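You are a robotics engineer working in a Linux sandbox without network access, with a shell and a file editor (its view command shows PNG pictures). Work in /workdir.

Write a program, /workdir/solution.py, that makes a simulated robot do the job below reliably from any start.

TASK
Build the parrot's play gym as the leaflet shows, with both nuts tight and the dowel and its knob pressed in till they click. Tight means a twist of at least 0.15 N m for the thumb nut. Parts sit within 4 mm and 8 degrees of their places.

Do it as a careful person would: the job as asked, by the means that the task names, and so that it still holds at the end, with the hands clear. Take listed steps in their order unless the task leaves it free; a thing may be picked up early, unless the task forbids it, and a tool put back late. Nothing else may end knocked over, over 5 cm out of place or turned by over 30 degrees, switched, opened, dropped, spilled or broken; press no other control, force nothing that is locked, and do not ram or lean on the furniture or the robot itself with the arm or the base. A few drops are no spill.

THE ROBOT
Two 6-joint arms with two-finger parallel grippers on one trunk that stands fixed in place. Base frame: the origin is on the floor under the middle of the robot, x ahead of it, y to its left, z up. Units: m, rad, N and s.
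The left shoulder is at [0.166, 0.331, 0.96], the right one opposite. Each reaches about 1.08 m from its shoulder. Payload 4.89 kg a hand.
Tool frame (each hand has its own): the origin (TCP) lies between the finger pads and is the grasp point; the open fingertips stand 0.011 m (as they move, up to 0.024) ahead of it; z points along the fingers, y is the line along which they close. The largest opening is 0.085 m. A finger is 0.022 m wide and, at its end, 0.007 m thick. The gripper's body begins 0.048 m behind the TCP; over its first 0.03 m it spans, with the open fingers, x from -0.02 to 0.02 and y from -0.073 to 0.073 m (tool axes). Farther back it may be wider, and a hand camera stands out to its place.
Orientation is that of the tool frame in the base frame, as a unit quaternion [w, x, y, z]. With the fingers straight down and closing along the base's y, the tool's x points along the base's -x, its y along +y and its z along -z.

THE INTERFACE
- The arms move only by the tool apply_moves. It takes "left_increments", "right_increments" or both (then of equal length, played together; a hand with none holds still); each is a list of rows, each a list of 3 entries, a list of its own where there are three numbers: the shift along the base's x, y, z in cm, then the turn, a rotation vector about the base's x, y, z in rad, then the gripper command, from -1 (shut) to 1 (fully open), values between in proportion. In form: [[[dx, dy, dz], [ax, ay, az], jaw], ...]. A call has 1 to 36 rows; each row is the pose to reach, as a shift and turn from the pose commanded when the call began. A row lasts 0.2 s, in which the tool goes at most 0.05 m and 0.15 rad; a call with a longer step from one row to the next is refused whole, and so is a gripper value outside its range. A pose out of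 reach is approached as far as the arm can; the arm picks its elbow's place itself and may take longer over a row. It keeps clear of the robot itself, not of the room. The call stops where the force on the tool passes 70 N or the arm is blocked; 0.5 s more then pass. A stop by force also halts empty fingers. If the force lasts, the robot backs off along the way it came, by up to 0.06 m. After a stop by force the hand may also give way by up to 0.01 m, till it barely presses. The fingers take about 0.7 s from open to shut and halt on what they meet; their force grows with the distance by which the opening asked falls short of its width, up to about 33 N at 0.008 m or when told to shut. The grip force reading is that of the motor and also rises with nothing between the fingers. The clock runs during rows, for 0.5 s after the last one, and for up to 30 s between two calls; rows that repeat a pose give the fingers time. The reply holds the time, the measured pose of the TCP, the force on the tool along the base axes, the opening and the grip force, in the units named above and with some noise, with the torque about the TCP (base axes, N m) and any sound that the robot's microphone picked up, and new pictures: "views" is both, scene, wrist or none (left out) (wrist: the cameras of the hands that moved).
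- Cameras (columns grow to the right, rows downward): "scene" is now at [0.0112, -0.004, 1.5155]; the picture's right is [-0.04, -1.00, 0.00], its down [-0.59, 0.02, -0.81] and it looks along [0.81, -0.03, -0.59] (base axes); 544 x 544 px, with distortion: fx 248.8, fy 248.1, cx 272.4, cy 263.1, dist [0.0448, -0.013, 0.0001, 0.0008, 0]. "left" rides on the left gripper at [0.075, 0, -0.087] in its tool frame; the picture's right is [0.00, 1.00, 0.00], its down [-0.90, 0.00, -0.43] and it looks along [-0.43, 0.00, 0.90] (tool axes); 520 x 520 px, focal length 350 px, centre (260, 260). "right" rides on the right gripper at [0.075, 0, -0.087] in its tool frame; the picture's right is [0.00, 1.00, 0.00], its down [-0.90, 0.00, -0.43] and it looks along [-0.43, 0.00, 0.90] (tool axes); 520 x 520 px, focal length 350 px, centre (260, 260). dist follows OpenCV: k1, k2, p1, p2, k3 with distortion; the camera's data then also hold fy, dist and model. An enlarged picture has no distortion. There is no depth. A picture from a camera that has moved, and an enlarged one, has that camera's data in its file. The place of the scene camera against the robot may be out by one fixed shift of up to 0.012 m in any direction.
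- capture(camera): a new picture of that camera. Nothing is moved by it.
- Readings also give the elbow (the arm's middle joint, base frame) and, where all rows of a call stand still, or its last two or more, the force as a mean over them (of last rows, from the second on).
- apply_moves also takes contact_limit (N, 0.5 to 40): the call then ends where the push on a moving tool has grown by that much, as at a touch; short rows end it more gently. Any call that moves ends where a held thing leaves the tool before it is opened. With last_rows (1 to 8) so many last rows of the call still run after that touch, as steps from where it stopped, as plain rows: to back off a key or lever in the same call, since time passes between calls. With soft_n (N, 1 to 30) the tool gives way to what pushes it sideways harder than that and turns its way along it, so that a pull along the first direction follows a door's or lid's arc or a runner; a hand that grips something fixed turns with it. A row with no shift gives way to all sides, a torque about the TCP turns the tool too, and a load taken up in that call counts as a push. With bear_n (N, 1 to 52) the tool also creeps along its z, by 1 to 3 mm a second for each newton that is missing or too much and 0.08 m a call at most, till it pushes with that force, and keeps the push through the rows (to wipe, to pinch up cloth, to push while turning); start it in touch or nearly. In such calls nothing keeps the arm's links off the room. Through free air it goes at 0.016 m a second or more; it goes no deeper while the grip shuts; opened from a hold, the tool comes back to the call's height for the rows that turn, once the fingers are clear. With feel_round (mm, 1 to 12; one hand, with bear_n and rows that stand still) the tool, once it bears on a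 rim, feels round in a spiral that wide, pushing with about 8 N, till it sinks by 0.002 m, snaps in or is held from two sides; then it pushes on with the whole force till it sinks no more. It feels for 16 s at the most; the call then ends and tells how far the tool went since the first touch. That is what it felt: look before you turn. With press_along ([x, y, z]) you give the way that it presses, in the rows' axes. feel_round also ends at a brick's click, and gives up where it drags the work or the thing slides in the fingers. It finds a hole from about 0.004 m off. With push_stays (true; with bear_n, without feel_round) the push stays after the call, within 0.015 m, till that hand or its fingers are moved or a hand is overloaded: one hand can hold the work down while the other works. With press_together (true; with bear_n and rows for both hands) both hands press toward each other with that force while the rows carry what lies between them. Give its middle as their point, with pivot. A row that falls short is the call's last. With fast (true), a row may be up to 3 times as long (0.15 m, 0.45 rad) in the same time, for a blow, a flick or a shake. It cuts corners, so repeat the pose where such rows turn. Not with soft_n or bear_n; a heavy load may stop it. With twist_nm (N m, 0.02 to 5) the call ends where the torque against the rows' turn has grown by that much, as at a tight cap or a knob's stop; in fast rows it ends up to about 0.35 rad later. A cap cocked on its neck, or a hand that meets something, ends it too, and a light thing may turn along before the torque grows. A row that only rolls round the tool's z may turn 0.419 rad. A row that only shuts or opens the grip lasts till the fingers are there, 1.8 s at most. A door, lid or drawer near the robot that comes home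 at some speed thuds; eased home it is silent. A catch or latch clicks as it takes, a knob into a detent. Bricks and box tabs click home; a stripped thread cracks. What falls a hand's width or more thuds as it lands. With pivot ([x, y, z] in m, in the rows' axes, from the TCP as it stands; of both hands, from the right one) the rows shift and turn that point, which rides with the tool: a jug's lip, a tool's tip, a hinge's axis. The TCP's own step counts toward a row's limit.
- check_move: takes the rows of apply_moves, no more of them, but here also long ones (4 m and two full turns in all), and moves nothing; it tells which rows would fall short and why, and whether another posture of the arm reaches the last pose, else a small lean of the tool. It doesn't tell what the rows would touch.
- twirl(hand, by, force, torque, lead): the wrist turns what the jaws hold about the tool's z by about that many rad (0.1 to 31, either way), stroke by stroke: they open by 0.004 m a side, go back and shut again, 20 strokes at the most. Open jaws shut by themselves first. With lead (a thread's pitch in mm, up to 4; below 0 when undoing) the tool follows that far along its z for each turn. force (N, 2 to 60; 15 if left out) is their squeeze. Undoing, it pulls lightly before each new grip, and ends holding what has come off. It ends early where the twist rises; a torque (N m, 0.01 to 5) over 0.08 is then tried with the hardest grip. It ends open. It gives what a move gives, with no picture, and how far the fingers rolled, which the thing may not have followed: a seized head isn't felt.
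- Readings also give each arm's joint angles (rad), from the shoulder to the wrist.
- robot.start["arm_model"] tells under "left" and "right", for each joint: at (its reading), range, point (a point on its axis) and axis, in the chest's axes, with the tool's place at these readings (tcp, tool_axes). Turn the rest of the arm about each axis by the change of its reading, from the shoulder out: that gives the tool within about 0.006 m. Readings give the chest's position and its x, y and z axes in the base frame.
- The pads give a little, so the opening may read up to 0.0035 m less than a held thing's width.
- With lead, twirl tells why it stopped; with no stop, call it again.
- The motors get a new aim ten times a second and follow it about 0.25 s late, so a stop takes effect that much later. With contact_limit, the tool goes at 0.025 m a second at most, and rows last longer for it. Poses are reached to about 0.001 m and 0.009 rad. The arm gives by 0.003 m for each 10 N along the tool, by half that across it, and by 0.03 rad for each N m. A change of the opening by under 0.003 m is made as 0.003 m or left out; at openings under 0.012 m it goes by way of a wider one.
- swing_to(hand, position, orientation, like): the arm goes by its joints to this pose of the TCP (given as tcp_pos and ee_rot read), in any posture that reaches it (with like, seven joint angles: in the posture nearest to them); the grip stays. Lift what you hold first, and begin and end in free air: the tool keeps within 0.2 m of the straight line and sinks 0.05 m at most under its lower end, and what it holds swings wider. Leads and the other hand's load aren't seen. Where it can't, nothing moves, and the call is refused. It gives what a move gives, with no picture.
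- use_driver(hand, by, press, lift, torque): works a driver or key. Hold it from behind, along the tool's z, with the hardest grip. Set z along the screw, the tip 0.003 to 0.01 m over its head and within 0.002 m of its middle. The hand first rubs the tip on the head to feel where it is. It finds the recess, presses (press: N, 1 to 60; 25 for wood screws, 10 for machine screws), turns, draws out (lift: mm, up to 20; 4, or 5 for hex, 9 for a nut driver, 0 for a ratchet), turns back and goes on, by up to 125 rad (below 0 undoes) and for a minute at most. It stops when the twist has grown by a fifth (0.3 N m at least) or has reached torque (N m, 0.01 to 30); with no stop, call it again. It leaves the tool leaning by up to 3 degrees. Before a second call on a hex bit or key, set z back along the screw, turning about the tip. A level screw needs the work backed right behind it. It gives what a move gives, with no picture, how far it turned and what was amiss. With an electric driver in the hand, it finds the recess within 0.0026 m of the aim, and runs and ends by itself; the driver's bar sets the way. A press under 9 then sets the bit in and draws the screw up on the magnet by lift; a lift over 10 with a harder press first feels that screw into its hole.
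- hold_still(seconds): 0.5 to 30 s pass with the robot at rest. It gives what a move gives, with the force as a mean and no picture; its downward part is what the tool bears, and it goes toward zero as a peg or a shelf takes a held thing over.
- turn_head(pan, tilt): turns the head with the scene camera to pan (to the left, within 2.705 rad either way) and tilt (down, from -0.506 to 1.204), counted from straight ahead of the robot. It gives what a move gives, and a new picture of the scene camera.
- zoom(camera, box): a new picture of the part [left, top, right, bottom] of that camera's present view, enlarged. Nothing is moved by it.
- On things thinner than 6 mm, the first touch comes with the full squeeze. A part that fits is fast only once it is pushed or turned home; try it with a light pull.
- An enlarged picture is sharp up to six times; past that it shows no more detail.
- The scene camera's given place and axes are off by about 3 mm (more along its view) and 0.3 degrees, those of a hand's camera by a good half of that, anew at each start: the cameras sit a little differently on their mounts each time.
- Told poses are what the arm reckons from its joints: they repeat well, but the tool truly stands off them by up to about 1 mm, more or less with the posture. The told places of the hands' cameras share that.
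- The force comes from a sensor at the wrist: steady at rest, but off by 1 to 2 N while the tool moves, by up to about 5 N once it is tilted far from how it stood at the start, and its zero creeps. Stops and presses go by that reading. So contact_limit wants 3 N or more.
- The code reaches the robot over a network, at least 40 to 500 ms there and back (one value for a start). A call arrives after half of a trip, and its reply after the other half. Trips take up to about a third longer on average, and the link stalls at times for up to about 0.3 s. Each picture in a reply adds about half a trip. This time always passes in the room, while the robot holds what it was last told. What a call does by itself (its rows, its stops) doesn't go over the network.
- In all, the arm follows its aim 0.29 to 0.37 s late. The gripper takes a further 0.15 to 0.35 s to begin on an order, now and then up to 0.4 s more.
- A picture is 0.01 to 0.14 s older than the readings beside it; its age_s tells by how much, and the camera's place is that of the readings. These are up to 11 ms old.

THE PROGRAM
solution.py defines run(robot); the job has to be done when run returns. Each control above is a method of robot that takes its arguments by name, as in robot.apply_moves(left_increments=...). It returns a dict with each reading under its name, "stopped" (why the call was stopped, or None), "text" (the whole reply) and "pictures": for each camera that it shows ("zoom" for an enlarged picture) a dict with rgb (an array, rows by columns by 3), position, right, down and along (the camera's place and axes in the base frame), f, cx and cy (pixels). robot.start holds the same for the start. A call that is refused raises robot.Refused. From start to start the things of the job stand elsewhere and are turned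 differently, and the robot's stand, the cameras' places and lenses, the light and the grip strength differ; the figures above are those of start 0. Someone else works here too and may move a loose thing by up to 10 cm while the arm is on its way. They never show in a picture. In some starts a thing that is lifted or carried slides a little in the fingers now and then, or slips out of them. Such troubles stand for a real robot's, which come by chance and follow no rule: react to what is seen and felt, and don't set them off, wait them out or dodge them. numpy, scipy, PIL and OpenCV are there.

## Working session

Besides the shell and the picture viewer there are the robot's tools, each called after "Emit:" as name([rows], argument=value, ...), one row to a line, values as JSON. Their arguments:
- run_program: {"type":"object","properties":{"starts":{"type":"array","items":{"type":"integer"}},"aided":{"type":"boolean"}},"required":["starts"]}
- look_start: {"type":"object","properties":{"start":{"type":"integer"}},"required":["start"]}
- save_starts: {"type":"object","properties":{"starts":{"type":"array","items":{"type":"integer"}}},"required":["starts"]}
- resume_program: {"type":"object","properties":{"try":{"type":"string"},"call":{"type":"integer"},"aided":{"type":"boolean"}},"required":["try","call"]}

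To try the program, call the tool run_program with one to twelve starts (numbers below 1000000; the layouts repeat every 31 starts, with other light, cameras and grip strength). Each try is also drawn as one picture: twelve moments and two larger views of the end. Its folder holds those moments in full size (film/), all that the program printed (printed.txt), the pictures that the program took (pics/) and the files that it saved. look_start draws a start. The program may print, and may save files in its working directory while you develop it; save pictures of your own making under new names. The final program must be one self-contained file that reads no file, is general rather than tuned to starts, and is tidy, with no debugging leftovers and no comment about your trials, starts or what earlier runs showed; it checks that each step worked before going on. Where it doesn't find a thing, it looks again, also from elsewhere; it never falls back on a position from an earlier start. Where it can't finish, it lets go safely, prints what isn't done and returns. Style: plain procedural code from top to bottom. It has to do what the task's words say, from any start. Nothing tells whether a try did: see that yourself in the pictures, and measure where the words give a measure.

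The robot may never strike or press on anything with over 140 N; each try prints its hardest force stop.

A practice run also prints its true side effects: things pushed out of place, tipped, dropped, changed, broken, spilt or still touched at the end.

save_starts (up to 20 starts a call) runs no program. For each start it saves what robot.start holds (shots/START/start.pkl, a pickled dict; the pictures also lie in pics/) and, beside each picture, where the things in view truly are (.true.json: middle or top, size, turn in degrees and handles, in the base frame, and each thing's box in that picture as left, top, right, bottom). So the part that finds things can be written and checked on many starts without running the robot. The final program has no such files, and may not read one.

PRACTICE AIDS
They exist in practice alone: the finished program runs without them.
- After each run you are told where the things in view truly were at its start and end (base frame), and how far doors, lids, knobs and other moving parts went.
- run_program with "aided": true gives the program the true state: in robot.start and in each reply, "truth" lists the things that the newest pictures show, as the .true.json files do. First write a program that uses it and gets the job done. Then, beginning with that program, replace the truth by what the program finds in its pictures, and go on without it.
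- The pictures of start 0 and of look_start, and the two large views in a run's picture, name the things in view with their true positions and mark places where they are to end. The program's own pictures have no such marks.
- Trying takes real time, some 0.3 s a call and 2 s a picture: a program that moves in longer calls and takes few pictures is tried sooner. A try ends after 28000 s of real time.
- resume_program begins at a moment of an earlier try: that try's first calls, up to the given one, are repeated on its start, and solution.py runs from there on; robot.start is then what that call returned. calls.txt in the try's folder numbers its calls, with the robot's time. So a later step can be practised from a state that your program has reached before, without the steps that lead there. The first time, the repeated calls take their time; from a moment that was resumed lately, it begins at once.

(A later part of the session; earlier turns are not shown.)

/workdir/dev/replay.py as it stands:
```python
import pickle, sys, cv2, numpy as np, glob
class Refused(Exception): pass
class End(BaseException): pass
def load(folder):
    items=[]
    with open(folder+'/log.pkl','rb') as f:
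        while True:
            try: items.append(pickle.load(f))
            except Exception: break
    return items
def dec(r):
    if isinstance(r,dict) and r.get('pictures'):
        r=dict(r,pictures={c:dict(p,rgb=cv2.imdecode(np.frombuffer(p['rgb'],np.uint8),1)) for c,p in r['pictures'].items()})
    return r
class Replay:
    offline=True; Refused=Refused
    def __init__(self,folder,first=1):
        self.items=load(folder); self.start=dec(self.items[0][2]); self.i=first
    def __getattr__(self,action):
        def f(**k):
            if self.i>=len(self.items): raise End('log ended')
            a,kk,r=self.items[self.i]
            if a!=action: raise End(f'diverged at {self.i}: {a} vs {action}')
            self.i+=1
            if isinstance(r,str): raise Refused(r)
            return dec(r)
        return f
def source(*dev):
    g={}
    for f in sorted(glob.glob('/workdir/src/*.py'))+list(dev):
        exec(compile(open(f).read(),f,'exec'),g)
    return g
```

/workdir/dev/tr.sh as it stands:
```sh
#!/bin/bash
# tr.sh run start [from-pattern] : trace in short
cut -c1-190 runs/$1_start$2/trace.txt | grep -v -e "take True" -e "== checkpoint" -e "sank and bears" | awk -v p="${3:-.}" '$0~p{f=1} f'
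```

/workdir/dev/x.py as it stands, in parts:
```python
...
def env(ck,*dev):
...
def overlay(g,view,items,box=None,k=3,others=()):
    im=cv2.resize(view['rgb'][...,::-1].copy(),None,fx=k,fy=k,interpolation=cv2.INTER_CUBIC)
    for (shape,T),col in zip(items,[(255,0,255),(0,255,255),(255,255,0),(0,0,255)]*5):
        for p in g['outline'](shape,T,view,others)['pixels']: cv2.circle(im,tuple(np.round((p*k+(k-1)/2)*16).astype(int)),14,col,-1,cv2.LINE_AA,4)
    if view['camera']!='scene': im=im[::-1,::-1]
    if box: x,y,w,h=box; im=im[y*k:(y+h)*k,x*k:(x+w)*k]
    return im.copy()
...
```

```bash
cd /workdir; cat src/50_finding.py; cat dev/x.py; cat dev/p5.py
```

```text
# ---------------------------------------------------------------- taking pictures

TINTS = {"table": (0, 0), "wood": (0.37, -0.17), "red": (1.1, 0.07), "yellow": (0.33, -0.66), "green": (-0.3, -0.35),
         "blue": (-0.16, 0.62), "purple": (0.52, 0.68), "orange": (0.76, -0.45),
         "grey": (0.19, 0.12)}       # log(red / green) and log(blue / green), less those of the table top
TABLE_TINT = (-0.2, -0.13, 4.55)     # these two and log(brightness) for the table top in plain light


def told_pose(picture):
    axes = np.c_[picture["right"], picture["down"], picture["along"]]
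    return pose(picture["position"], Rotation.from_matrix(axes).as_rotvec())


def as_view(camera, picture):
    view = dict(camera=camera, rgb=picture["rgb"], f=picture["f"], told=told_pose(picture), before=[],
                centre=np.array([picture["cx"], picture["cy"]]) - 0.5)
    view["T"] = view["told"] @ JOB["correction"][camera]
    if camera in HANDS:
        view["tool"] = view["told"] @ inverse(JOB["mount"][camera])
        pads, body = hand_shapes(in_mm(reading(camera, "opening")), False)
        view["before"] = [(pads, view["tool"], 1.2 * MM), (body, view["tool"], 1.5 * MM)]
    return view


def lens(camera, T=None):
    """The camera's whole view, without a picture; for a hand's camera, as from the tool pose T."""
    picture = JOB["lens"][camera]
    view = as_view(camera, picture)
    if camera in HANDS:
        T = tool(camera) if T is None else T
        view.update(T=T @ JOB["mount"][camera] @ JOB["correction"][camera],
                    before=[(shape, T, grow) for shape, _, grow in view["before"]])
    return view


def look(camera, points=None, margin=0.012):
    """A picture of these points, enlarged as far as they allow."""
    whole = lens(camera)
    size = whole["rgb"].shape[0]
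    if points is None:
        return as_view(camera, call("capture", camera=camera)["pictures"][camera])
    pixels, depth = project(whole, points)
    pad = margin * whole["f"] / np.median(depth)
    low, high = np.clip(pixels.min(0) - pad, 0, size), np.clip(pixels.max(0) + pad, 0, size)
    width = int(np.clip((high - low).max(), size / 5.5, size - 2))
    left, top = np.clip((low + high - width) / 2, 0, size - width).astype(int).tolist()
    return as_view(camera, call("zoom", camera=camera, box=[left, top, left + width, top + width])["pictures"]["zoom"])


def viewpoint(hand, target, distance, yaw, pitch):
    """The tool pose from which the hand's camera has the target just clear of the fingers."""
    T = pointing((0, 0, 0), yaw, pitch)
    return shifted(T, target - apply(T @ JOB["mount"][hand], distance * unit([0, -0.12, 1])))


def learn_table_tint(view, values):
    """Take the commonest colour where the view should show the bare table top as the table's."""
    steps = np.arange(8, len(values) - 8, 8)
    u, v = box(steps, steps, [0])[:, :2].astype(int).T
    spots = on_level(view, np.c_[u, v], JOB["table"])
    things = [(thing["shape"], thing["T"], 0.003) for thing in THINGS.values() if thing["T"] is not None]
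    bare = in_sight(view, spots, things) & [on_table(spot, 0.02) for spot in spots] & (values[v, u, 0] < 0.03)
    samples = values[v[bare], u[bare]][::1 + bare.sum() // 600]
    alike = np.linalg.norm(samples[:, None, :2] - samples[:, :2], axis=2) < 0.06
    if len(samples) > (300 if view["camera"] in JOB["table tint"] else 20):
        JOB["table tint"][view["camera"]] = np.median(samples[alike[alike.sum(1).argmax()]], 0)


def tints(view):
    """The index into TINTS of each pixel, and its brightness against the table's."""
    if "tints" not in view:
        logs = np.log(blurred(view, 0.7)[0] + 4)
        values = np.dstack([logs[..., 0] - logs[..., 1], logs[..., 2] - logs[..., 1], logs.max(2)])
        learn_table_tint(view, values)
        values -= JOB["table tint"].get(view["camera"], TABLE_TINT)
        apart = np.stack([np.hypot(values[..., 0] - a, values[..., 1] - b) for a, b in TINTS.values()])
        view["tints"], view["off tint"] = (apart.argmin(0), values[..., 2]), apart.min(0)
    return view["tints"]


def painted(view, colour, within=9.0):
    """Which pixels have this colour."""
    index, light = tints(view)
    mask = index == list(TINTS).index("grey" if colour in ("white", "steel") else colour)
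    mask &= view["off tint"] < within
    if colour == "white":
        return mask & (light > 0.3)
    return mask & (light > -0.75) if colour == "steel" else mask


def silhouette(view, shape, T):
    mask = np.zeros(view["rgb"].shape[:2], np.uint8)
    for corners in shape["corners"]:
        pixels, depth = project(view, apply(T, corners))
        if depth.min() > 0.02:
            cv2.fillConvexPoly(mask, cv2.convexHull(np.round(pixels).astype(np.int32)), 1)
    return mask > 0


def colour_share(view, thing, T, others):
    """How much of the thing is in sight at this pose, and how much of that has its colour."""
    points = apply(T, 0.85 * thing["shape"]["skin"] + 0.15 * thing["shape"]["cores"])
    points = points[::1 + len(points) // 300]
    seen = in_sight(view, points, others)
    if not seen.any():
        return 0.0, 0.0
    u, v = np.round(project(view, points[seen])[0]).astype(int).T
    return seen.mean(), painted(view, thing["colour"])[v, u].mean()


# ---------------------------------------------------------------- finding things

def resting(thing, upright_only=False):
    """The ways in which the thing can lie on a level at the origin, with the turn that repeats each."""
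    rests = []
    for T, period in KINDS[thing["kind"]]["rests"][:1 if upright_only else None]:
        cloud = apply(T, thing["shape"]["cloud"])
        rests.append((shifted(T, [*-(cloud.min(0) + cloud.max(0))[:2] / 2, -cloud[:, 2].min()]), period))
    return rests


def from_cup_holes(points):
    """How far these places lie from the middle of the nearer hole for a cup."""
    on_base = apply(inverse(THINGS["base"]["T"]), points)
    return np.linalg.norm(on_base[..., None, :2] - np.array(CUP_HOLES) * MM, axis=-1).min(-1)


def level_under(points, small=True):
    """The height of the table or of the board on it at these places; for a small part, also of a hole for a cup."""
    level = np.full(np.shape(points)[:-1], JOB["table"])
    for board in map(THINGS.get, BOARDS):
        if board["T"] is not None:
            high = shapes()[board["kind"]]["high"]
            over = (np.abs(apply(inverse(board["T"]), points)[..., :2]) < high[:2]).all(-1)
            sunk = small and board["kind"] == "base" and from_cup_holes(points) < 0.015
            level = np.where(over, JOB["table"] + high[2] - sunk * CUP_DEPTH * MM, level)
    return level


def level_moves(thing, T):
    """The moves on a level that change how the thing looks."""
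    return MOVES[:2] if len(KINDS[thing["kind"]]["turns"]) == ROUND and abs(T[2, 2]) > 0.996 else FLAT_MOVES


def rivals(name, T):
    """The other things that are believed to be just where this one would be at the pose T."""
    middle = apply(T, THINGS[name]["shape"]["middle"])
    return [rival for rival, known in THINGS.items() if rival != name and known["T"] is not None
            and np.linalg.norm(apply(known["T"], known["shape"]["middle"]) - middle) < 0.012]


def likeness(name, T, view, moves=None, trust=None):
    """Fit the thing from this pose; returns the pose and how well the picture bears it out (0 to 1)."""
    thing = THINGS[name]
    others = solids([name] + [rival for rival in rivals(name, T) if THINGS[rival]["shape"]["size"] <= 0.06])
    moves = level_moves(thing, T) if moves is None else moves
    T, share, count = refine(thing["shape"], T, [view], moves, others, trust)
    in_view, coloured = colour_share(view, thing, T, others)
    in_view = max(in_view, count / 400)
    its_twin = any((known["kind"], known["colour"], known["doubt"]) == (thing["kind"], thing["colour"], False)
                   for known in map(THINGS.get, rivals(name, T)))
    if count < 15 or in_view < 0.2 or its_twin:
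        return T, 0.0
    return T, share * min(1.0, coloured / KINDS[thing["kind"]]["tinted"]) * min(1.0, 0.6 + in_view)


def fit_near(name, T, view):
    """The likeliest pose on the level within a few millimetres of T, the nearer the likelier, and its likeness."""
    shape, moves = THINGS[name]["shape"], level_moves(THINGS[name], T)
    starts = [T] + search(shape, [T], view, moves, (0.006, 0.006, 0.003), MM, solids([name]))
    fits = [likeness(name, start, view) for start in starts]
    return max(fits, key=lambda fit: fit[1] - 12 * farthest(shape, fit[0], T))


def patches(view, name):
    """The largest patches of pixels that have the thing's colour and that nothing else accounts for."""
    thing = THINGS[name]
    mask = painted(view, thing["colour"])
    for other_name, known in THINGS.items():
        alike = known["colour"] == thing["colour"] or known["kind"] in ("leaflet", "cup", "nut")
        if other_name != name and known["T"] is not None and alike:
            covered = cv2.dilate(silhouette(view, known["shape"], known["T"]).astype(np.uint8), np.ones((7, 7))) > 0
            if thing["last"] is not None and other_name in BOARDS:
                covered &= ~view.get("changed", covered)
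            mask = mask & ~covered
    mask = cv2.morphologyEx(mask.astype(np.uint8), cv2.MORPH_OPEN, np.ones((3, 3)))
    _, labels, stats, _ = cv2.connectedComponentsWithStats(cv2.morphologyEx(mask, cv2.MORPH_CLOSE, np.ones((5, 5))))
    return [np.argwhere(labels == label)[:, ::-1] for label in 1 + np.argsort(-stats[1:, 4])[:8]]


def find_in(view, name):
    """Search the whole view for a thing; returns the likeliest pose and its likeness for each patch and way to rest."""
    thing, others, found = THINGS[name], solids([name]), []
    shape = thing["shape"]
    for pixels in patches(view, name):
        level = level_under(on_level(view, pixels.mean(0), JOB["table"] + 0.025), shape["size"] < SMALL)
        for rest, period in resting(thing, thing["last"] is None):
            spots = on_level(view, pixels, level + apply(rest, shape["middle"])[2])
            middle = (spots.min(0) + spots.max(0)) / 2
            scale = view["f"] / project(view, middle)[1]
            if not on_table(middle) or len(pixels) < 0.12 * KINDS[thing["kind"]]["area"] * (scale * MM) ** 2:
                continue
            extent = np.ptp(spots, axis=0)[:2] / 2
            spans = np.minimum(np.abs(extent.max() - shape["size"]) + 0.15 * shape["size"] + 0.008, 0.2) * np.ones(2)
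            step = float(np.clip(shape["size"] / 25, 1.5 * MM, 4 * MM))
            yaws = np.arange(0, period, np.degrees(2 * step / shape["size"])) if period else [0]
            guesses = [pose([*middle[:2], level]) @ spin(Z, yaw) @ rest for yaw in yaws]
            rough = [refine(shape, T, [view], FLAT_MOVES, others, reaches=(2 * step / MM, step / MM))[0]
                     for T in search(shape, guesses, view, MOVES[:2], spans, step, others)]
            found.append(likeliest([likeness(name, T, view) for T in rough]))
    return found


def fit_leaning(view, name, near):
    """The likeliest pose, within some centimetres of a point, of a large part that may lean; and its likeness."""
    shape, others, moves = THINGS[name]["shape"], solids([name]), MOVES[[0, 1, 3, 4, 5]]
    blunt, sharp = [stray_edges(view, others, near, slack) for slack in (2.5 * MM, MM)]
    wide = grid_of(shape, MOVES[:2], (0.06, 0.06), 0.005)[0]
    close = grid_of(shape, moves, (0.006, 0.006, 0.012, 0.012, 0.012), 0.003)[0]
    floor = level_under(near, False)

    def grounded(T):
        middle = apply(T, shape["middle"])
        height = floor + middle[2] - apply(T, shape["cloud"])[:, 2].min()
        return shifted(T, on_level(view, project(view, middle)[0], height) - middle)

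    guesses = [grounded(pose(near, turn) @ pose(-shape["middle"])) for turn in Rotation.random(3000, 0).as_rotvec()]
    rough = sorted((evidence(shape, T, view, blunt, (), MOVES[:2], wide) for T in guesses), key=lambda fit: -fit[1])
    fine = [grounded(evidence(shape, T, view, sharp, others, moves, close)[0]) for T, _ in rough[:30]]
    fits = [likeness(name, refine(shape, T, [view], moves, others, reaches=(4, 2.5))[0], view, moves) for T in fine]
    return max(fits, key=lambda fit: evidence(shape, fit[0], view, sharp, others)[1])


def find_leaning(view, name):
    """Search the largest patches of the view for a part that may lean any way."""
    spots = [(on_level(view, pixels.mean(0), JOB["table"] + 0.025), len(pixels)) for pixels in patches(view, name)[:4]]
    return [fit_leaning(view, name, spot) for spot, count in spots
            if on_table(spot) and count * (project(view, spot)[1] / view["f"]) ** 2 > 500 * MM ** 2]


def own_outline(name, T, view):
    """How much of the part's outline at this pose lies on edges that nothing else accounts for, less what doesn't."""
    shape, others = THINGS[name]["shape"], solids([name])
    return evidence(shape, T, view, stray_edges(view, others, apply(T, shape["middle"]), MM), others)[1]


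def likeliest(fits):
    """The best of some (pose, likeness) pairs."""
    return max(fits, key=lambda fit: fit[1], default=(None, 0.0))


def on_table(point, margin=0.0):
    return cv2.pointPolygonTest(JOB["table outline"], (float(point[0]), float(point[1])), True) > margin


import sys; sys.path.insert(0,'dev')
from replay import *
def env(ck,*dev):
    g={'_CFG':{}}
    for f in sorted(glob.glob('/workdir/src/*.py'))+['dev/rec.py','dev/trace.py',*dev]: exec(compile(open(f).read(),f,'exec'),g)
    things,job,n=pickle.load(open(ck,'rb'))
    folder=ck.split('/ck/')[0]; it=load(folder)
    for t in things.values():
        if t['kind'] in g['shapes'](): t['shape']=g['shapes']()[t['kind']]
    g['THINGS'].update(things); g['JOB'].update(job)
    g['JOB']['reading']=next(r for a,k,r in it[n::-1] if isinstance(r,dict) and 'left_tcp_pos' in r)
    g['JOB']['robot']=g['_Rec'](Replay(folder,n+1)); g['JOB']['n0']=job.get('n0',0)+n
    g['it']=it
    return g
def overlay(g,view,items,box=None,k=3,others=()):
    im=cv2.resize(view['rgb'][...,::-1].copy(),None,fx=k,fy=k,interpolation=cv2.INTER_CUBIC)
    for (shape,T),col in zip(items,[(255,0,255),(0,255,255),(255,255,0),(0,0,255)]*5):
        for p in g['outline'](shape,T,view,others)['pixels']: cv2.circle(im,tuple(np.round((p*k+(k-1)/2)*16).astype(int)),14,col,-1,cv2.LINE_AA,4)
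    if view['camera']!='scene': im=im[::-1,::-1]
    if box: x,y,w,h=box; im=im[y*k:(y+h)*k,x*k:(x+w)*k]
    return im.copy()
def view_of(g,n,n0=0):
    it=g['it']; i=n-n0
    g['JOB']['reading']=next(r for a,k,r in it[i::-1] if isinstance(r,dict) and 'left_tcp_pos' in r)
    return g['as_view'](it[i][1]['camera'],list(dec(it[i][2])['pictures'].values())[0])
from x import *
import time
ims=[]
for ck in sys.argv[1:]:
    g=env(ck); TH=g['THINGS']; cf=g['confirm']; la=g['look_at']
    def spy2(*a,**k):
        v=la(*a,**k); spy2.v=v; return v
    def spy(name,guesses,first):
        t=time.time(); r=cf(name,guesses,first)
        if name!='green knob': return r
        print(ck,'%.0fs'%(time.time()-t),[(g['_m'](name,f[0]),round(float(f[1]),2)) for f in sorted(g['_LAST']['fits'],key=lambda f:-f[1])[:4]])
        sh=TH[name]['shape']; col=[]
        for view in (spy2.v,first):
            p,d=g['project'](view,g['apply'](r[0],sh['middle'])); rr=int(0.025*view['f']/d)
            im=overlay(g,view,[(sh,r[0])],k=2,others=g['solids'](['green knob']))
            if view['camera']!='scene': p=np.array(view['rgb'].shape[:2])-1-p
            col.append(cv2.resize(cv2.getRectSubPix(im,(4*rr,4*rr),tuple(map(float,p*2))),(260,260),interpolation=cv2.INTER_CUBIC))
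        ims.append(np.vstack(col)); raise SystemExit
    g['look_at']=spy2; g['confirm']=spy; g['_say']=lambda *a:None
    try: g['take_stock']()
    except SystemExit: pass
    except Exception as e: print(ck,repr(e)[:100])
cv2.imwrite('dev/a.png',np.hstack(ims))
```

```bash
cd /workdir; bash dev/tr.sh 040 126 | grep -v "stock$" | tail -75 | cut -c1-170 | head -60; cat dev/rec.py
```

```text
[215 517s] MISHAP in line_up the front cup cannot be lined up
[223 545s]  in hand 0.73 0.67 d(-0.0 -0.1 0.0 | -0.0 0.0 0.0) ERR(-66.2 8.6 36.9 t0)
[226 549s]  in hand 0.67 0.60 d(-0.5 -0.0 -0.0 | -0.0 0.0 0.0) ERR(-67.0 8.3 41.1 t0)
[229 553s]  in hand 0.68 0.62 d(-0.0 -0.2 0.0 | -0.0 0.0 0.0) ERR(-67.0 8.3 41.0 t0)
[232 557s]  in hand 0.64 0.57 0.74 d(-1.0 -0.4 0.3 | -1.3 3.1 -0.0) ERR(-66.7 8.6 41.2 t0)
[235 562s]  in hand 0.91 0.84 d(0.0 0.0 -0.0 | -0.0 0.0 -0.0) ERR(-66.3 8.7 41.7 t0)
[235 562s] MISHAP in line_up the front cup cannot be lined up
[240 577s] plan SHIFT front cup right c0.0 t4 a17 undr s0.624 -> t4 a17 undr s0.624 STAGE(725.0 -75.0 739.9 y0.0 l0.0) grip [-0. -0. 40.] (0s)
[243 591s]  in hand 0.87 0.82 d(-0.1 -0.0 0.0 | -0.0 0.0 -0.0) ERR(-145.3 78.2 12.1 t0)
[245 593s]  in hand 0.87 0.81 d(0.1 -0.0 -0.0 | -0.0 0.0 -0.0) ERR(-145.0 79.0 -8.1 t0)
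[246 596s]  lower short -0.2 dF [-0.4  0.   0.7] stopped
[254 621s]  confirm scene ['(725 -75 758 y0 l0)', '(725 -75 758 y0 l0)', '(720 -74 763 y-9 l85)'] -> (724 -75 758 y0 l0) 0.92 all ['0.91', '0.92', '0.64', '0.83', '0.85',
[254 621s]  locate front cup True (724 -75 758 y0 l0) None ERR(-145.8 79.0 -16.1 t0)
[254 621s] plan front cup right c1.7 t0 a0 undr s0.639 -> t0 a0 undr s0.686  grip [ 0.  0. 39.] (0s)
[256 627s]  sight front cup True d(0.1 0.1 0.0 | 0.0 0.0 0.0) ERR(-145.7 79.0 -16.1 t0)
[262 641s]  in hand 0.90 0.84 d(0.4 -0.1 0.0 | -0.0 -0.0 -0.0) ERR(-65.9 8.6 36.8 t0)
[265 645s]  in hand 0.88 0.82 d(-0.1 0.0 -0.0 | -0.0 0.0 -0.0) ERR(-67.4 8.5 42.4 t0)
[268 649s]  in hand 0.87 0.81 d(-0.0 0.0 -0.0 | -0.0 0.0 -0.0) ERR(-66.3 8.4 41.8 t0)
[271 653s]  in hand 0.87 0.81 d(0.0 -0.0 -0.0 | -0.0 0.0 -0.0) ERR(-67.3 8.5 41.8 t0)
[274 657s]  in hand 0.74 0.67 d(-0.3 -0.1 -0.0 | -0.0 0.0 -0.0) ERR(-66.8 8.2 41.7 t0)
[274 657s] MISHAP in line_up the front cup cannot be lined up
[282 685s]  in hand 0.74 0.67 d(0.0 -0.0 -0.0 | -0.0 0.0 0.0) ERR(-66.5 8.6 36.8 t0)
[282 685s]  base True d(0.2 2.0 0.0 | 0.0 0.0 0.0) ERR(0.8 1.8 0.4 t0)
[285 689s]  in hand 0.69 0.64 d(-0.3 -0.2 -0.0 | -0.0 0.0 0.0) ERR(-66.7 9.7 41.7 t0)
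[288 693s]  in hand 0.70 0.64 d(-0.1 0.0 0.0 | -0.0 0.0 -0.0) ERR(-66.4 10.8 41.0 t0)
[291 697s]  in hand 0.72 0.63 d(-0.4 -0.2 0.0 | -0.0 0.0 0.0) ERR(-67.8 9.5 41.6 t0)
[294 701s]  in hand 0.72 0.68 d(-0.0 0.0 0.0 | -0.0 0.0 0.0) ERR(-66.5 9.8 41.2 t0)
[294 701s] MISHAP in line_up the front cup cannot be lined up
[299 716s] plan SHIFT front cup right c0.0 t0 a-30 undr s0.640 -> t0 a-30 undr s0.640 STAGE(725.0 -75.0 739.9 y0.0 l0.0) grip [ 1.  0. 39.] (0s)
[302 730s]  in hand 0.66 0.62 d(0.1 -0.2 -0.0 | -0.0 0.0 -0.0) ERR(-145.2 78.8 12.3 t0)
[304 732s]  in hand 0.65 0.60 d(0.0 0.0 0.0 | -0.0 0.0 -0.0) ERR(-144.9 78.6 -7.7 t0)
[305 736s]  lower short 0.9 dF [-0.5  0.4  1. ] stopped
[313 759s]  confirm scene ['(724 -75 758 y0 l0)', '(724 -75 758 y-4 l0)', '(719 -74 763 y-9 l85)'] -> (723 -75 758 y-4 l0) 0.94 all ['0.93', '0.94', '0.54', '0.82', '0.85
[313 759s]  locate front cup True (723 -75 758 y-4 l0) None ERR(-146.8 79.0 -16.1 t0)
[313 759s] plan front cup right c1.7 t0 a0 undr s0.638 -> t0 a0 undr s0.686  grip [ 0.  0. 39.] (0s)
[315 766s]  sight front cup True d(0.4 -0.2 0.0 | 0.0 0.0 0.0) ERR(-146.4 78.7 -16.1 t0)
[321 780s]  in hand 0.88 0.82 d(0.8 -0.3 0.0 | 0.0 -0.0 -0.0) ERR(-66.0 9.2 37.5 t0)
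[324 784s]  in hand 0.74 0.69 d(-0.4 -0.4 -0.0 | -0.0 0.0 0.0) ERR(-66.5 10.2 41.5 t0)
[327 788s]  in hand 0.69 0.61 d(-0.4 -0.3 -0.0 | -0.0 0.0 0.0) ERR(-67.3 10.0 41.1 t0)
[330 792s]  in hand 0.67 0.63 d(-0.6 -0.2 0.0 | -0.0 0.0 -0.0) ERR(-67.0 10.0 40.8 t0)
[333 796s]  in hand 0.63 0.53 0.73 d(-1.3 -0.9 0.3 | -3.1 4.4 -0.1) ERR(-65.9 10.2 40.5 t0)
[333 796s] MISHAP in line_up the front cup cannot be lined up
[341 825s]  in hand 0.90 0.84 d(-0.0 -0.0 0.0 | 0.0 0.0 0.0) ERR(-66.7 10.0 37.2 t0)
[341 825s]  base True d(0.3 -1.2 0.0 | 0.0 0.0 0.0) ERR(0.9 0.3 0.4 t0)
[344 829s]  in hand 0.90 0.84 d(-0.0 0.0 0.0 | -0.0 0.0 0.0) ERR(-66.5 8.2 41.3 t0)
[347 833s]  in hand 0.79 0.73 d(-0.2 -0.2 0.0 | -0.0 0.0 0.0) ERR(-66.6 9.0 41.3 t0)
[350 837s]  in hand 0.78 0.72 d(-0.0 -0.0 0.0 | -0.0 0.0 -0.0) ERR(-66.6 8.8 41.0 t0)
[353 842s]  in hand 0.79 0.74 d(-0.1 -0.1 0.0 | 0.0 0.0 -0.0) ERR(-66.6 8.9 41.4 t0)
[353 842s] MISHAP in line_up the front cup cannot be lined up
[358 857s] plan SHIFT front cup right c0.0 t5 a10 undr s0.617 -> t5 a10 undr s0.617 STAGE(725.0 -75.0 739.9 y0.0 l0.0) grip [-1. -0. 39.] (0s)
[361 870s]  in hand 0.73 0.67 d(0.0 -0.0 0.0 | -0.0 0.0 -0.0) ERR(-145.0 78.3 12.3 t0)
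[363 873s]  in hand 0.80 0.65 d(-0.0 0.2 0.0 | -0.0 0.0 -0.0) ERR(-144.8 79.5 -8.2 t0)
[364 876s]  lower short 0.0 dF [0.2 0.3 0.7] stopped
[372 900s]  confirm scene ['(725 -75 758 y0 l0)', '(725 -75 758 y1 l0)', '(720 -74 763 y-9 l85)'] -> (724 -75 758 y1 l0) 0.95 all ['0.94', '0.95', '0.49', '0.85', '0.85',
[372 900s]  locate front cup True (724 -75 758 y1 l0) None ERR(-145.7 78.6 -16.1 t0)
[372 900s] plan front cup right c1.7 t0 a0 undr s0.639 -> t0 a0 undr s0.686  grip [ 0.  0. 39.] (0s)
[374 908s]  sight front cup True d(0.4 -0.1 0.0 | 0.0 0.0 0.0) ERR(-145.2 78.5 -16.1 t0)
[380 922s]  in hand 0.91 0.85 d(0.2 -0.1 0.0 | -0.0 -0.0 0.0) ERR(-65.9 8.2 36.9 t0)
[383 925s]  in hand 0.90 0.85 d(0.0 0.0 -0.0 | -0.0 -0.0 0.0) ERR(-66.6 8.5 41.8 t0)
[386 930s]  in hand 0.89 0.83 d(-0.0 -0.0 -0.0 | -0.0 0.0 0.0) ERR(-66.2 8.5 42.0 t0)
import pickle as _pk, time as _tm, traceback as _tb, os as _os
np.set_printoptions(precision=4, suppress=True, linewidth=170)
class _Rec:
    """Records every call so that a try can be replayed offline."""
    def __init__(self, robot):
        self._r = robot; self.start = robot.start; self.Refused = robot.Refused; self.n = 0
        self._f = None if type(robot).__name__ == "Replay" else open("log.pkl", "wb")
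        self._put(("start", {}, robot.start))
    def _put(self, item):
        if self._f:
            a, k, r = item
            if isinstance(r, dict) and r.get("pictures"):
                r = dict(r, pictures={c: dict(p, rgb=cv2.imencode(".png", p["rgb"])[1].tobytes()) for c, p in r["pictures"].items()})
            _pk.dump((a, k, r), self._f); self._f.flush()
    def __getattr__(self, action):
        def f(**k):
            try:
                r = getattr(self._r, action)(**k)
            except self.Refused as e:
                self._put((action, k, "REFUSED " + str(e))); raise
            self.n += 1
            self._put((action, k, r)); return r
        return f
def _p(T):
    return "None" if T is None else "(%.1f %.1f %.1f y%.1f l%.1f)" % (*(T[:3, 3] * 1000), heading(T), lean(T))
```

```bash
cd /workdir; bash dev/tr.sh 040 126 | grep -v "stock$" | awk -F'[][ ]' '{print}' | sed -n 1,75p | cut -c1-175 | grep -v "in hand\|mate\| base True" | tail -48; ls runs/040_start126/ck runs/040_start112/ck | tr '\n' ' '
```

```text
[109 187s] plan green knob right c1.1 t0 a0 undr s0.518 -> t0 a0 undr s0.762  grip [ 0.  0. 28.] (0s)
[111 196s]  sight green knob True d(-0.2 -0.5 0.0 | 0.0 0.0 0.0) true?
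[116 212s]   text: heard: thud
[116 212s] DROP green knob row 21 of 30 (814 -113 905 y-9 l0)
[117 214s] MISHAP in play the green knob has slipped out of the fingers
[123 225s]  confirm scene ['(797 -154 769 y-0 l0)', '(792 -153 768 y167 l90)'] -> (796 -154 769 y-0 l0) 1.02 all ['1.02', '0.74', '0.59', '0.94', '0.89', '0.88'] own 32
[123 225s]  locate green knob True (796 -154 769 y-0 l0) None true?
[123 225s] plan green knob right c4.4 t0 a0 undr s0.675 -> t0 a0 undr s0.764  grip [ 0.  0. 37.] (8s)
[125 244s]  sight green knob False d(0.0 0.0 0.0 | 0.0 0.0 0.0) true?
[125 244s] MISHAP in take the green knob is not where it was
[131 256s]  confirm scene ['(797 -154 769 y-0 l0)', '(797 -154 769 y-0 l0)', '(792 -153 768 y167 l90)'] -> (796 -154 769 y-0 l0) 1.02 all ['1.02', '1.02', '0.74', '0.65', '0.8
[131 256s]  locate green knob True (796 -154 769 y-0 l0) None true?
[131 256s] plan green knob right c4.4 t0 a0 undr s0.675 -> t0 a0 undr s0.764  grip [ 0.  0. 37.] (12s)
[133 276s]  sight green knob False d(0.0 0.0 0.0 | 0.0 0.0 0.0) true?
[133 276s] MISHAP in take the green knob is not where it was
[139 288s]  confirm scene ['(797 -154 769 y-0 l0)', '(797 -154 769 y-0 l0)', '(792 -153 768 y167 l90)'] -> (796 -154 769 y-0 l0) 1.02 all ['1.02', '1.02', '0.74', '0.63', '0.9
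[139 288s]  locate green knob True (796 -154 769 y-0 l0) None true?
[139 288s] plan green knob right c4.4 t0 a0 undr s0.675 -> t0 a0 undr s0.764  grip [ 0.  0. 37.] (13s)
[141 312s]  sight green knob False d(0.0 0.0 0.0 | 0.0 0.0 0.0) true?
[141 312s] MISHAP in take the green knob is not where it was
[147 323s]  confirm scene ['(797 -154 769 y-0 l0)', '(797 -154 769 y-0 l0)', '(792 -153 768 y167 l90)'] -> (796 -154 769 y-0 l0) 1.02 all ['1.02', '1.02', '0.71', '0.63', '0.8
[147 323s]  locate green knob True (796 -154 769 y-0 l0) None true?
[147 323s] plan green knob right c4.4 t0 a0 undr s0.675 -> t0 a0 undr s0.764  grip [ 0.  0. 37.] (9s)
[149 342s]  sight green knob False d(0.0 0.0 0.0 | 0.0 0.0 0.0) true?
[149 342s] MISHAP in take the green knob is not where it was
[155 354s]  confirm scene ['(797 -154 769 y-0 l0)', '(797 -154 769 y-0 l0)', '(792 -153 768 y167 l90)'] -> (796 -154 769 y-0 l0) 1.02 all ['1.02', '1.02', '0.73', '0.63', '0.8
[155 354s]  locate green knob True (796 -154 769 y-0 l0) None true?
[155 354s] plan green knob right c4.4 t0 a0 undr s0.675 -> t0 a0 undr s0.764  grip [ 0.  0. 37.] (10s)
[157 375s]  sight green knob False d(0.0 0.0 0.0 | 0.0 0.0 0.0) true?
[157 375s] MISHAP in take the green knob is not where it was
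[163 387s]  confirm scene ['(797 -154 769 y-0 l0)', '(797 -154 769 y-0 l0)', '(792 -153 768 y167 l90)'] -> (796 -154 769 y-0 l0) 1.02 all ['1.02', '1.02', '0.76', '0.62', '0.9
[163 387s]  locate green knob True (796 -154 769 y-0 l0) None true?
[163 387s] plan green knob right c4.4 t0 a0 undr s0.675 -> t0 a0 undr s0.764  grip [ 0.  0. 37.] (8s)
[165 404s]  sight green knob False d(0.0 0.0 0.0 | 0.0 0.0 0.0) true?
[165 404s] MISHAP in take the green knob is not where it was
[171 417s]  confirm scene ['(797 -154 769 y-0 l0)', '(797 -154 769 y-0 l0)', '(792 -153 768 y167 l90)'] -> (796 -154 769 y-0 l0) 1.02 all ['1.02', '1.02', '0.76', '0.66', '0.9
[171 417s]  locate green knob True (796 -154 769 y-0 l0) None true?
[171 417s] plan green knob right c4.4 t0 a0 undr s0.676 -> t0 a0 undr s0.764  grip [ 0.  0. 37.] (12s)
[173 439s]  sight green knob False d(0.0 0.0 0.0 | 0.0 0.0 0.0) true?
[173 439s] MISHAP in take the green knob is not where it was
[173 439s] GAVE UP green knob
[177 444s] plan back cup right c1.7 t10 a1 undr s0.761 -> t10 a8 undr s0.710  grip [ 5.  1. 46.] (0s)
[179 449s]  sight back cup True d(0.3 0.2 0.0 | 0.0 0.0 0.0) ERR(1.1 0.1 -0.1 t0)
[188 471s]  lower short 0.2 dF [ 0.5 -0.2  1.8] stopped
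[191 474s]  inspect back cup True 0.94 (rival 0.49) d(-0.0 -0.2 0.1 | -0.0 -0.3 0.0) ERR(0.8 -0.0 -0.1 t0)
[195 479s] plan front cup right c1.7 t0 a0 undr s0.589 -> t0 a0 undr s0.685  grip [ 0.  0. 39.] (0s)
[197 484s]  sight front cup True d(-0.1 -0.1 0.0 | 0.0 0.0 0.0) ERR(-112.0 -230.0 -16.1 t0)
[215 517s] MISHAP in line_up the front cup cannot be lined up
runs/040_start112/ck: 109.pkl 117.pkl 148.pkl 184.pkl 192.pkl 200.pkl 208.pkl 216.pkl 224.pkl 232.pkl 240.pkl 248.pkl 252.pkl 260.pkl 280.pkl 69.pkl  runs/040_start126/ck: 109.pkl 117.pkl 125.pkl 133.pkl 141.pkl 149.pkl 157.pkl 165.pkl 173.pkl 177.pkl 191.pkl 195.pkl 215.pkl 235.pkl 248.pkl 274.pkl 294.pkl 307.pkl 333.pkl 353.pkl 366.pkl 392.pkl 412.pkl 419.pkl 66.pkl 
```

View /workdir/runs/040_start126/film.png

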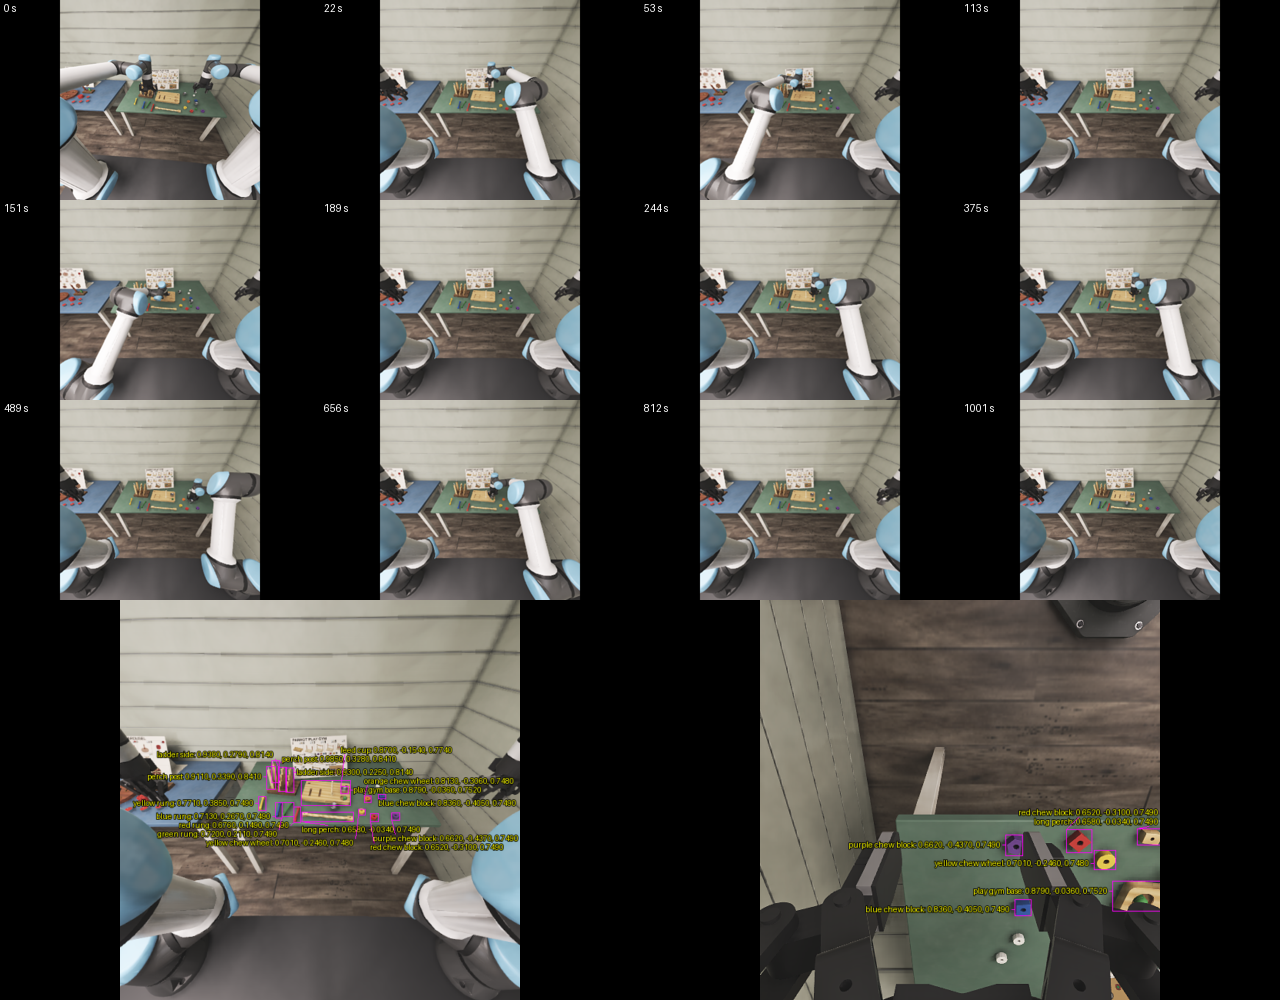

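```bash
cd /workdir; cat > dev/p6.py <<'EOF'
from x import *
ims=[]
for ck,name in (('runs/040_start112/ck/192.pkl','back cup'),('runs/040_start126/ck/117.pkl','green knob')):
    g=env(ck); TH=g['THINGS']; g['_say']=lambda *a:None
    la=g['look_at']; views=[]
    def spy2(*a,**k):
        v=la(*a,**k); views.append(v); return v
    g['look_at']=spy2
    g['take_stock']()
    def spy(view,n):
        th=TH[n]; T0=th['T']
        T,score=g['fit_near'](n,T0,view)
        others=g['solids']([n])
        print(n,g['_p'](T0),'->',g['_p'](T),score,g['refine'](th['shape'],T,[view],g['level_moves'](th,T),others)[1:],g['colour_share'](view,th,T,others),g['rivals'](n,T))
        print('free',[ (g['_p'](a),b) for a,b in [g['likeness'](n,T0,view,g['MOVES'],[2e-3]*3+[.05]*3)]])
        for v in (view,views[-1]):
            im=overlay(g,v,[(th['shape'],T0),(th['shape'],T)],k=2,others=others)
            p,d=g['project'](v,g['apply'](T0,th['shape']['middle'])); rr=int(0.05*v['f']/d)
            p=np.array(v['rgb'].shape[:2])-1-p
            ims.append(cv2.resize(cv2.getRectSubPix(im,(4*rr,4*rr),tuple(map(float,p*2))),(400,400),interpolation=cv2.INTER_CUBIC))
        raise SystemExit
    g['sight']=spy
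    try: g['fetch'](name)
    except SystemExit: pass
cv2.imwrite('dev/a.png',np.hstack(ims))
EOF
OMP_NUM_THREADS=1 python dev/p6.py
```

```text
back cup (1010.9 -291.7 761.4 y69.3 l85.0) -> (1010.8 -290.7 761.4 y69.3 l85.0) 0.28111111111111114 (np.float64(0.92), 50) (np.float64(0.4931506849315068), np.float64(0.0763888888888889)) []
free [('(1010.3 -291.1 762.1 y69.5 l85.6)', np.float64(0.34507042253521125))]
green knob (796.4 -154.4 755.9 y-0.3 l0.0) -> (797.0 -154.2 755.9 y-0.3 l0.0) 0.0 (np.float64(1.0), 14) (np.float64(0.39896373056994816), np.float64(1.0)) []
free [('(796.8 -154.3 756.2 y-0.3 l0.1)', np.float64(0.9989637305699481))]
```

View /workdir/dev/a.png

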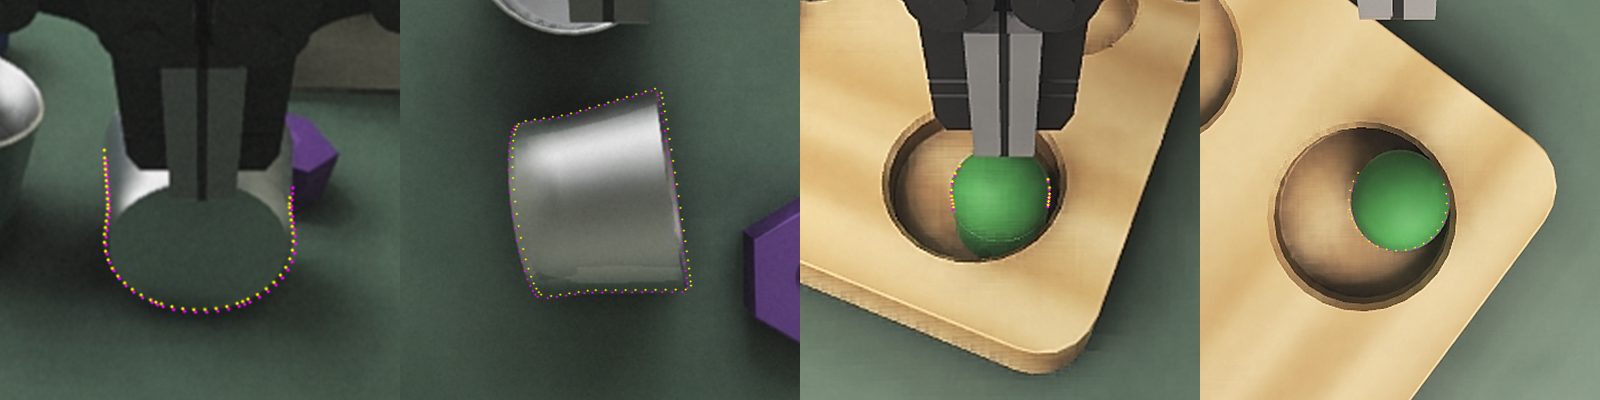

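```bash
cd /workdir; grep -n "sought" src/*.py | cut -c1-170; cat dev/ed.py; cat src/25_kit.py | sed -n 40,82p; cat dev/t_steps.py
```

```text
src/60_survey.py:6:                        sought=False, **more)
src/75_looking.py:143:                 sought=True)
src/75_looking.py:158:            thing.update(T=T, sought=False, on="rack" if racked else "base" if over_seat(name, T) else None)
src/75_looking.py:213:        if THINGS[name]["doubt"] or THINGS[name]["T"] is None and not THINGS[name]["sought"]:
src/90_job.py:104:            mishaps += 3 if thing["sought"] else 1
src/90_job.py:107:            thing["sought"] = False
def sub(f,a,b):
    f=f if '/' in f else __import__('glob').glob('/workdir/src/%s*'%f)[0]
    s=open(f).read(); assert s.count(a)==1,(f,s.count(a),a); open(f,'w').write(s.replace(a,b))
def redef(f,name,text):
    """replace the top-level function"""
    import re
    f=f if '/' in f else __import__('glob').glob('/workdir/src/%s*'%f)[0]
    s=open(f).read(); m=re.search(r'^def %s\(.*?(?=^(?:def |@|# ---|[A-Z_]+ =)|\Z)'%name,s,re.S|re.M); assert m,name
    open(f,'w').write(s[:m.start()]+(text.strip('\n')+'\n\n\n' if text.strip() else '')+s[m.end():])
    "rung": kind(2, bar_pinches((0,), (0, 7, 13, 22), 0, 14) + [((0, y, 0), X, 19, 4) for y in (49, -49)], area=1800,
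                 flips=[spin(Y, 90 * k) for k in (1, 2, 3)]),
    "dowel": kind(ROUND, [((0, 0, z), Y, 10, z / 25) for z in (15, 22, 35, 55, 80, 105)]
                  + [((0, 0, 3.7), Y, 22, 5)], [(spin(Y, 93), 360)], 900),
    "block": kind(4, pinches_at((9, 15), Y, 31.8) + [((0, 0, 9), unit(X + Y), 43.6, 4)], [ON_EDGE], 1000,
                  flips=turned_over(18)),
    "hexagon": kind(6, pinches_at((9, 15), X, 34.3) + [((0, 0, 9), Y, 39.6, 3)], [ON_EDGE], 1000,
                    flips=turned_over(18)),
    "wheel": kind(ROUND, pinches_at((9, 15), Y, 38), [ON_EDGE], 1000, flips=turned_over(16)),
    "knob": kind(ROUND, pinches_at((9, 16), Y, 24), [ON_SIDE], 450),
    "cup": kind(ROUND, [((0, 0, 35), Y, 49.8, 0), ((0, 0, 6), Y, 43.8, 2)], [UPSIDE_DOWN, (spin(Y, 85), 360)], 1900,
                tinted=0.25),
}
STOPS = {"nut": 5.5, "dowel": 8, "knob": 1.5}    # how far over its seat a part stops before it is turned or pressed


def leaflet_steps():
    """The parts in the leaflet's order.

    Each has a name, kind, colour, seat over the base's top (mm), the parts that it goes onto,
    and how far (mm) it slides from the first touch to its seat."""
    posts, sides = ("left post", "right post"), ("left ladder side", "right ladder side")
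    slot_x, slot_y = np.mean(LADDER_SLOTS, 0)
    stack = (("blue", "block", 6.5), ("orange", "wheel", 24.5), ("purple", "hexagon", 40.5), ("yellow", "wheel", 58.5),
             ("red", "block", 74.5), ("green", "knob", 105))
    return [
        *[(name, "post", "wood", (*hole, 0), (), 16) for name, hole in zip(posts[::-1], POST_HOLES[::-1])],
        ("perch", "perch", "wood", (POST_HOLES[0][0], 0, 150), posts, 26),
        *[(f"{side} nut", "nut", "white", (*hole, 168), (post,), 8)
          for side, hole, post in zip(HANDS, POST_HOLES, posts)],
        *[(name, "side", "wood", (*slot, 0), (), 12) for name, slot in zip(sides[::-1], LADDER_SLOTS[::-1])],
        *[(f"{colour} rung", "rung", colour, (slot_x + x, slot_y, z + 7), sides, 20)
          for colour, (x, z) in zip(("red", "yellow", "green", "blue"), NOTCHES)],
        ("dowel", "dowel", "wood", (*DOWEL_HOLE, 0), (), 15),
        *[(f"{colour} {piece}", piece, colour, (*DOWEL_HOLE, z), ("dowel",), 119 - z) for colour, piece, z in stack],
        *[(f"{row} cup", "cup", "steel", (*hole, -CUP_DEPTH), (), CUP_DEPTH)
          for row, hole in zip(("back", "front"), CUP_HOLES)],
    ]


ORDER = [step[0] for step in leaflet_steps()]


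_run0, _build_in0 = run, build_in
def set_up(robot): _set_up0(robot)
_GROUPS = [ORDER[:5], ORDER[5:11], ORDER[11:18], ORDER[18:19], ORDER[19:]]
def build_in(name):
    if name == _CFG.get("until"): return False
    if name in _CFG.get("skip", []):
        ORDER.remove(name); return True
    if _build_in0(name): return True
    _say("GAVE UP", name); _save(name); print("gave up", name)
    if not _CFG.get("drop"): return False
    if THINGS[name]["hand"]: put_aside(name)
    group = next(g for g in _GROUPS if name in g)
    for n in group[group.index(name):]:
        if n in ORDER: ORDER.remove(n)
    return True
def run(robot):
    try:
        _run0(_Rec(robot))
    except Exception:
        print(_tb.format_exc()[-600:])
globals().update(_CFG.get("set", {}))

_fetch0 = fetch
def fetch(name):
    th = THINGS[name]
    if _CFG.get("forcedrag") and th.get("dropped") and th["T"] is not None and not th["on"] and not th.get("dragged"):
        th["dragged"] = True
        JOB["anyway"] = True
        try: done = drag(name)
        finally: JOB["anyway"] = False
        if done:
            take_stock(); return False
    return _fetch0(name)
_elbow0 = elbow_room
def elbow_room(points, others):
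    if JOB.get("anyway") and not JOB.get("anyway2"):
        JOB["anyway2"] = True; return _elbow0(points, others) - 0.012
    return _elbow0(points, others)
_wrap("plan_drag", lambda *a: JOB.update(anyway2=False))
_wrap("play", lambda r, s, hand, poses, **k: k.get("bear_n") == 7 and _say(" dragged", _d(s, tool(hand)), _force(hand)), lambda hand, *a, **k: tool(hand))

_work_in0 = work_in
def work_in(hand, name, goal):
    th = THINGS[name]; off = _CFG.get("offset", {}).get(th["kind"])
    if off is None or th.get("set off"): return _work_in0(hand, name, goal)
    th["set off"] = True
    off = np.array(off) * MM * (-1 if "left" in name else 1)
    _say("OFFSET", name, off)
    return _work_in0(hand, name, lambda h: shifted(goal(h), off))
```

```bash
cd /workdir; sed -n 1,12p src/60_survey.py; grep -n "def set_jaw" -A14 src/40_motion.py; grep -n "def travel" -A32 src/40_motion.py; grep -n "def access" -A32 src/70_planning.py
```

```text
# ---------------------------------------------------------------- the first look round

def add_thing(name, kind_name, colour, shape=None, **more):
    THINGS[name] = dict(kind=kind_name, colour=colour, shape=shape or shapes()[kind_name], T=None, last=None,
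                        hand=None, on="rack" if name in RACK_PLACES else None, done=False, fast=False, doubt=False,
                        sought=False, **more)


def set_up(robot):
    JOB.clear()
    THINGS.clear()
    start = robot.start
151:def set_jaw(hand, opening):
152-    JOB["jaw"][hand] = opening
153-    play(hand, [JOB["aim"][hand]])
154-
155-
156-# ---------------------------------------------------------------- clearance and routes
157-
158-def solids(skip=()):
159-    """All that stands about, as (shape, pose, margin)."""
160-    return [(thing["shape"], thing["T"], 0.0) for name, thing in THINGS.items()
161-            if thing["T"] is not None and thing["hand"] is None and name not in skip]
162-
163-
164-def settle(name, T):
165-    """Give a thing its new pose; what stands on it goes along."""
286:def travel(hand, goal):
287-    if goal is not PARKED[hand]:
288-        park(other(hand))
289-    poses = route(hand, goal, (0.016, 0.008, 0.003))
290-    if poses is None:
291-        raise Mishap(f"the {hand} arm finds no clear way")
292-    glide(hand, poses)
293-
294-
295-def park(hand):
296-    if gap_between(tool(hand), PARKED[hand]) > 0.5:
297-        travel(hand, PARKED[hand])
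298-
299-
91:def access(hand, place, at, width):
92-    """For the tool pose at which a part is held at a site: where the empty hand hovers, and the least clearance."""
93-    opening, others, shape = width + place["gap"], place["others"], THINGS[place["name"]]["shape"]
94-    part, gripped = [(shape, place["T"], 0.0)], [(shape, place["gripped"], 0.0)]
95-    if (room(hand_shapes(in_mm(width))[1], at, gripped, 2 * MM) < 2 * MM
96-            or min(room(piece, at, part, 2 * MM) for piece in hand_shapes(in_mm(opening))) < 2 * MM):
97-        return None, 0.0
98-    spare = hand_room(hand, at, opening, others, AMPLE_ROOM)
99-    for height in np.linspace(0, place["lift"], int(place["lift"] / 0.015) + 2):
100-        if spare > LEAST_ROOM:
101-            spare = hand_room(hand, shifted(at, Z * height), width, others, spare)
102-    return way_out(hand, at, opening, part, others, spare) if spare > LEAST_ROOM else (None, 0.0)
103-
104-
105-def check_site(place, hand, grip, turn):
106-    """Add to a first cost what the lack of room makes of it."""
107-    hover, spare = access(hand, place, place["at"][grip, turn], grips_of(place["name"])[1][grip])
108-    place["hovers"][hand, grip, turn] = hover
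109-    place["barred"] += hover is None
110-    place["costs"][hand][grip, turn] += (AMPLE_ROOM - spare) / (3 * MM) if spare > LEAST_ROOM else np.inf
111-
112-
113-def totals(source, target):
114-    own = grips_of(source["name"])[2]
115-    return np.array([own + source["costs"][hand].min(1) + target["costs"][hand].min(1) for hand in HANDS])
116-
117-
118-def choose_grip(source, target, patience=8000):
119-    """The best hand and grip to bring the part from one site to the other, or None."""
120-    _, widths, own = grips_of(source["name"])
121-    total, best = totals(source, target), None
122-    for count in range(patience):
123-        side, grip = np.unravel_index(total.argmin(), total.shape)
```

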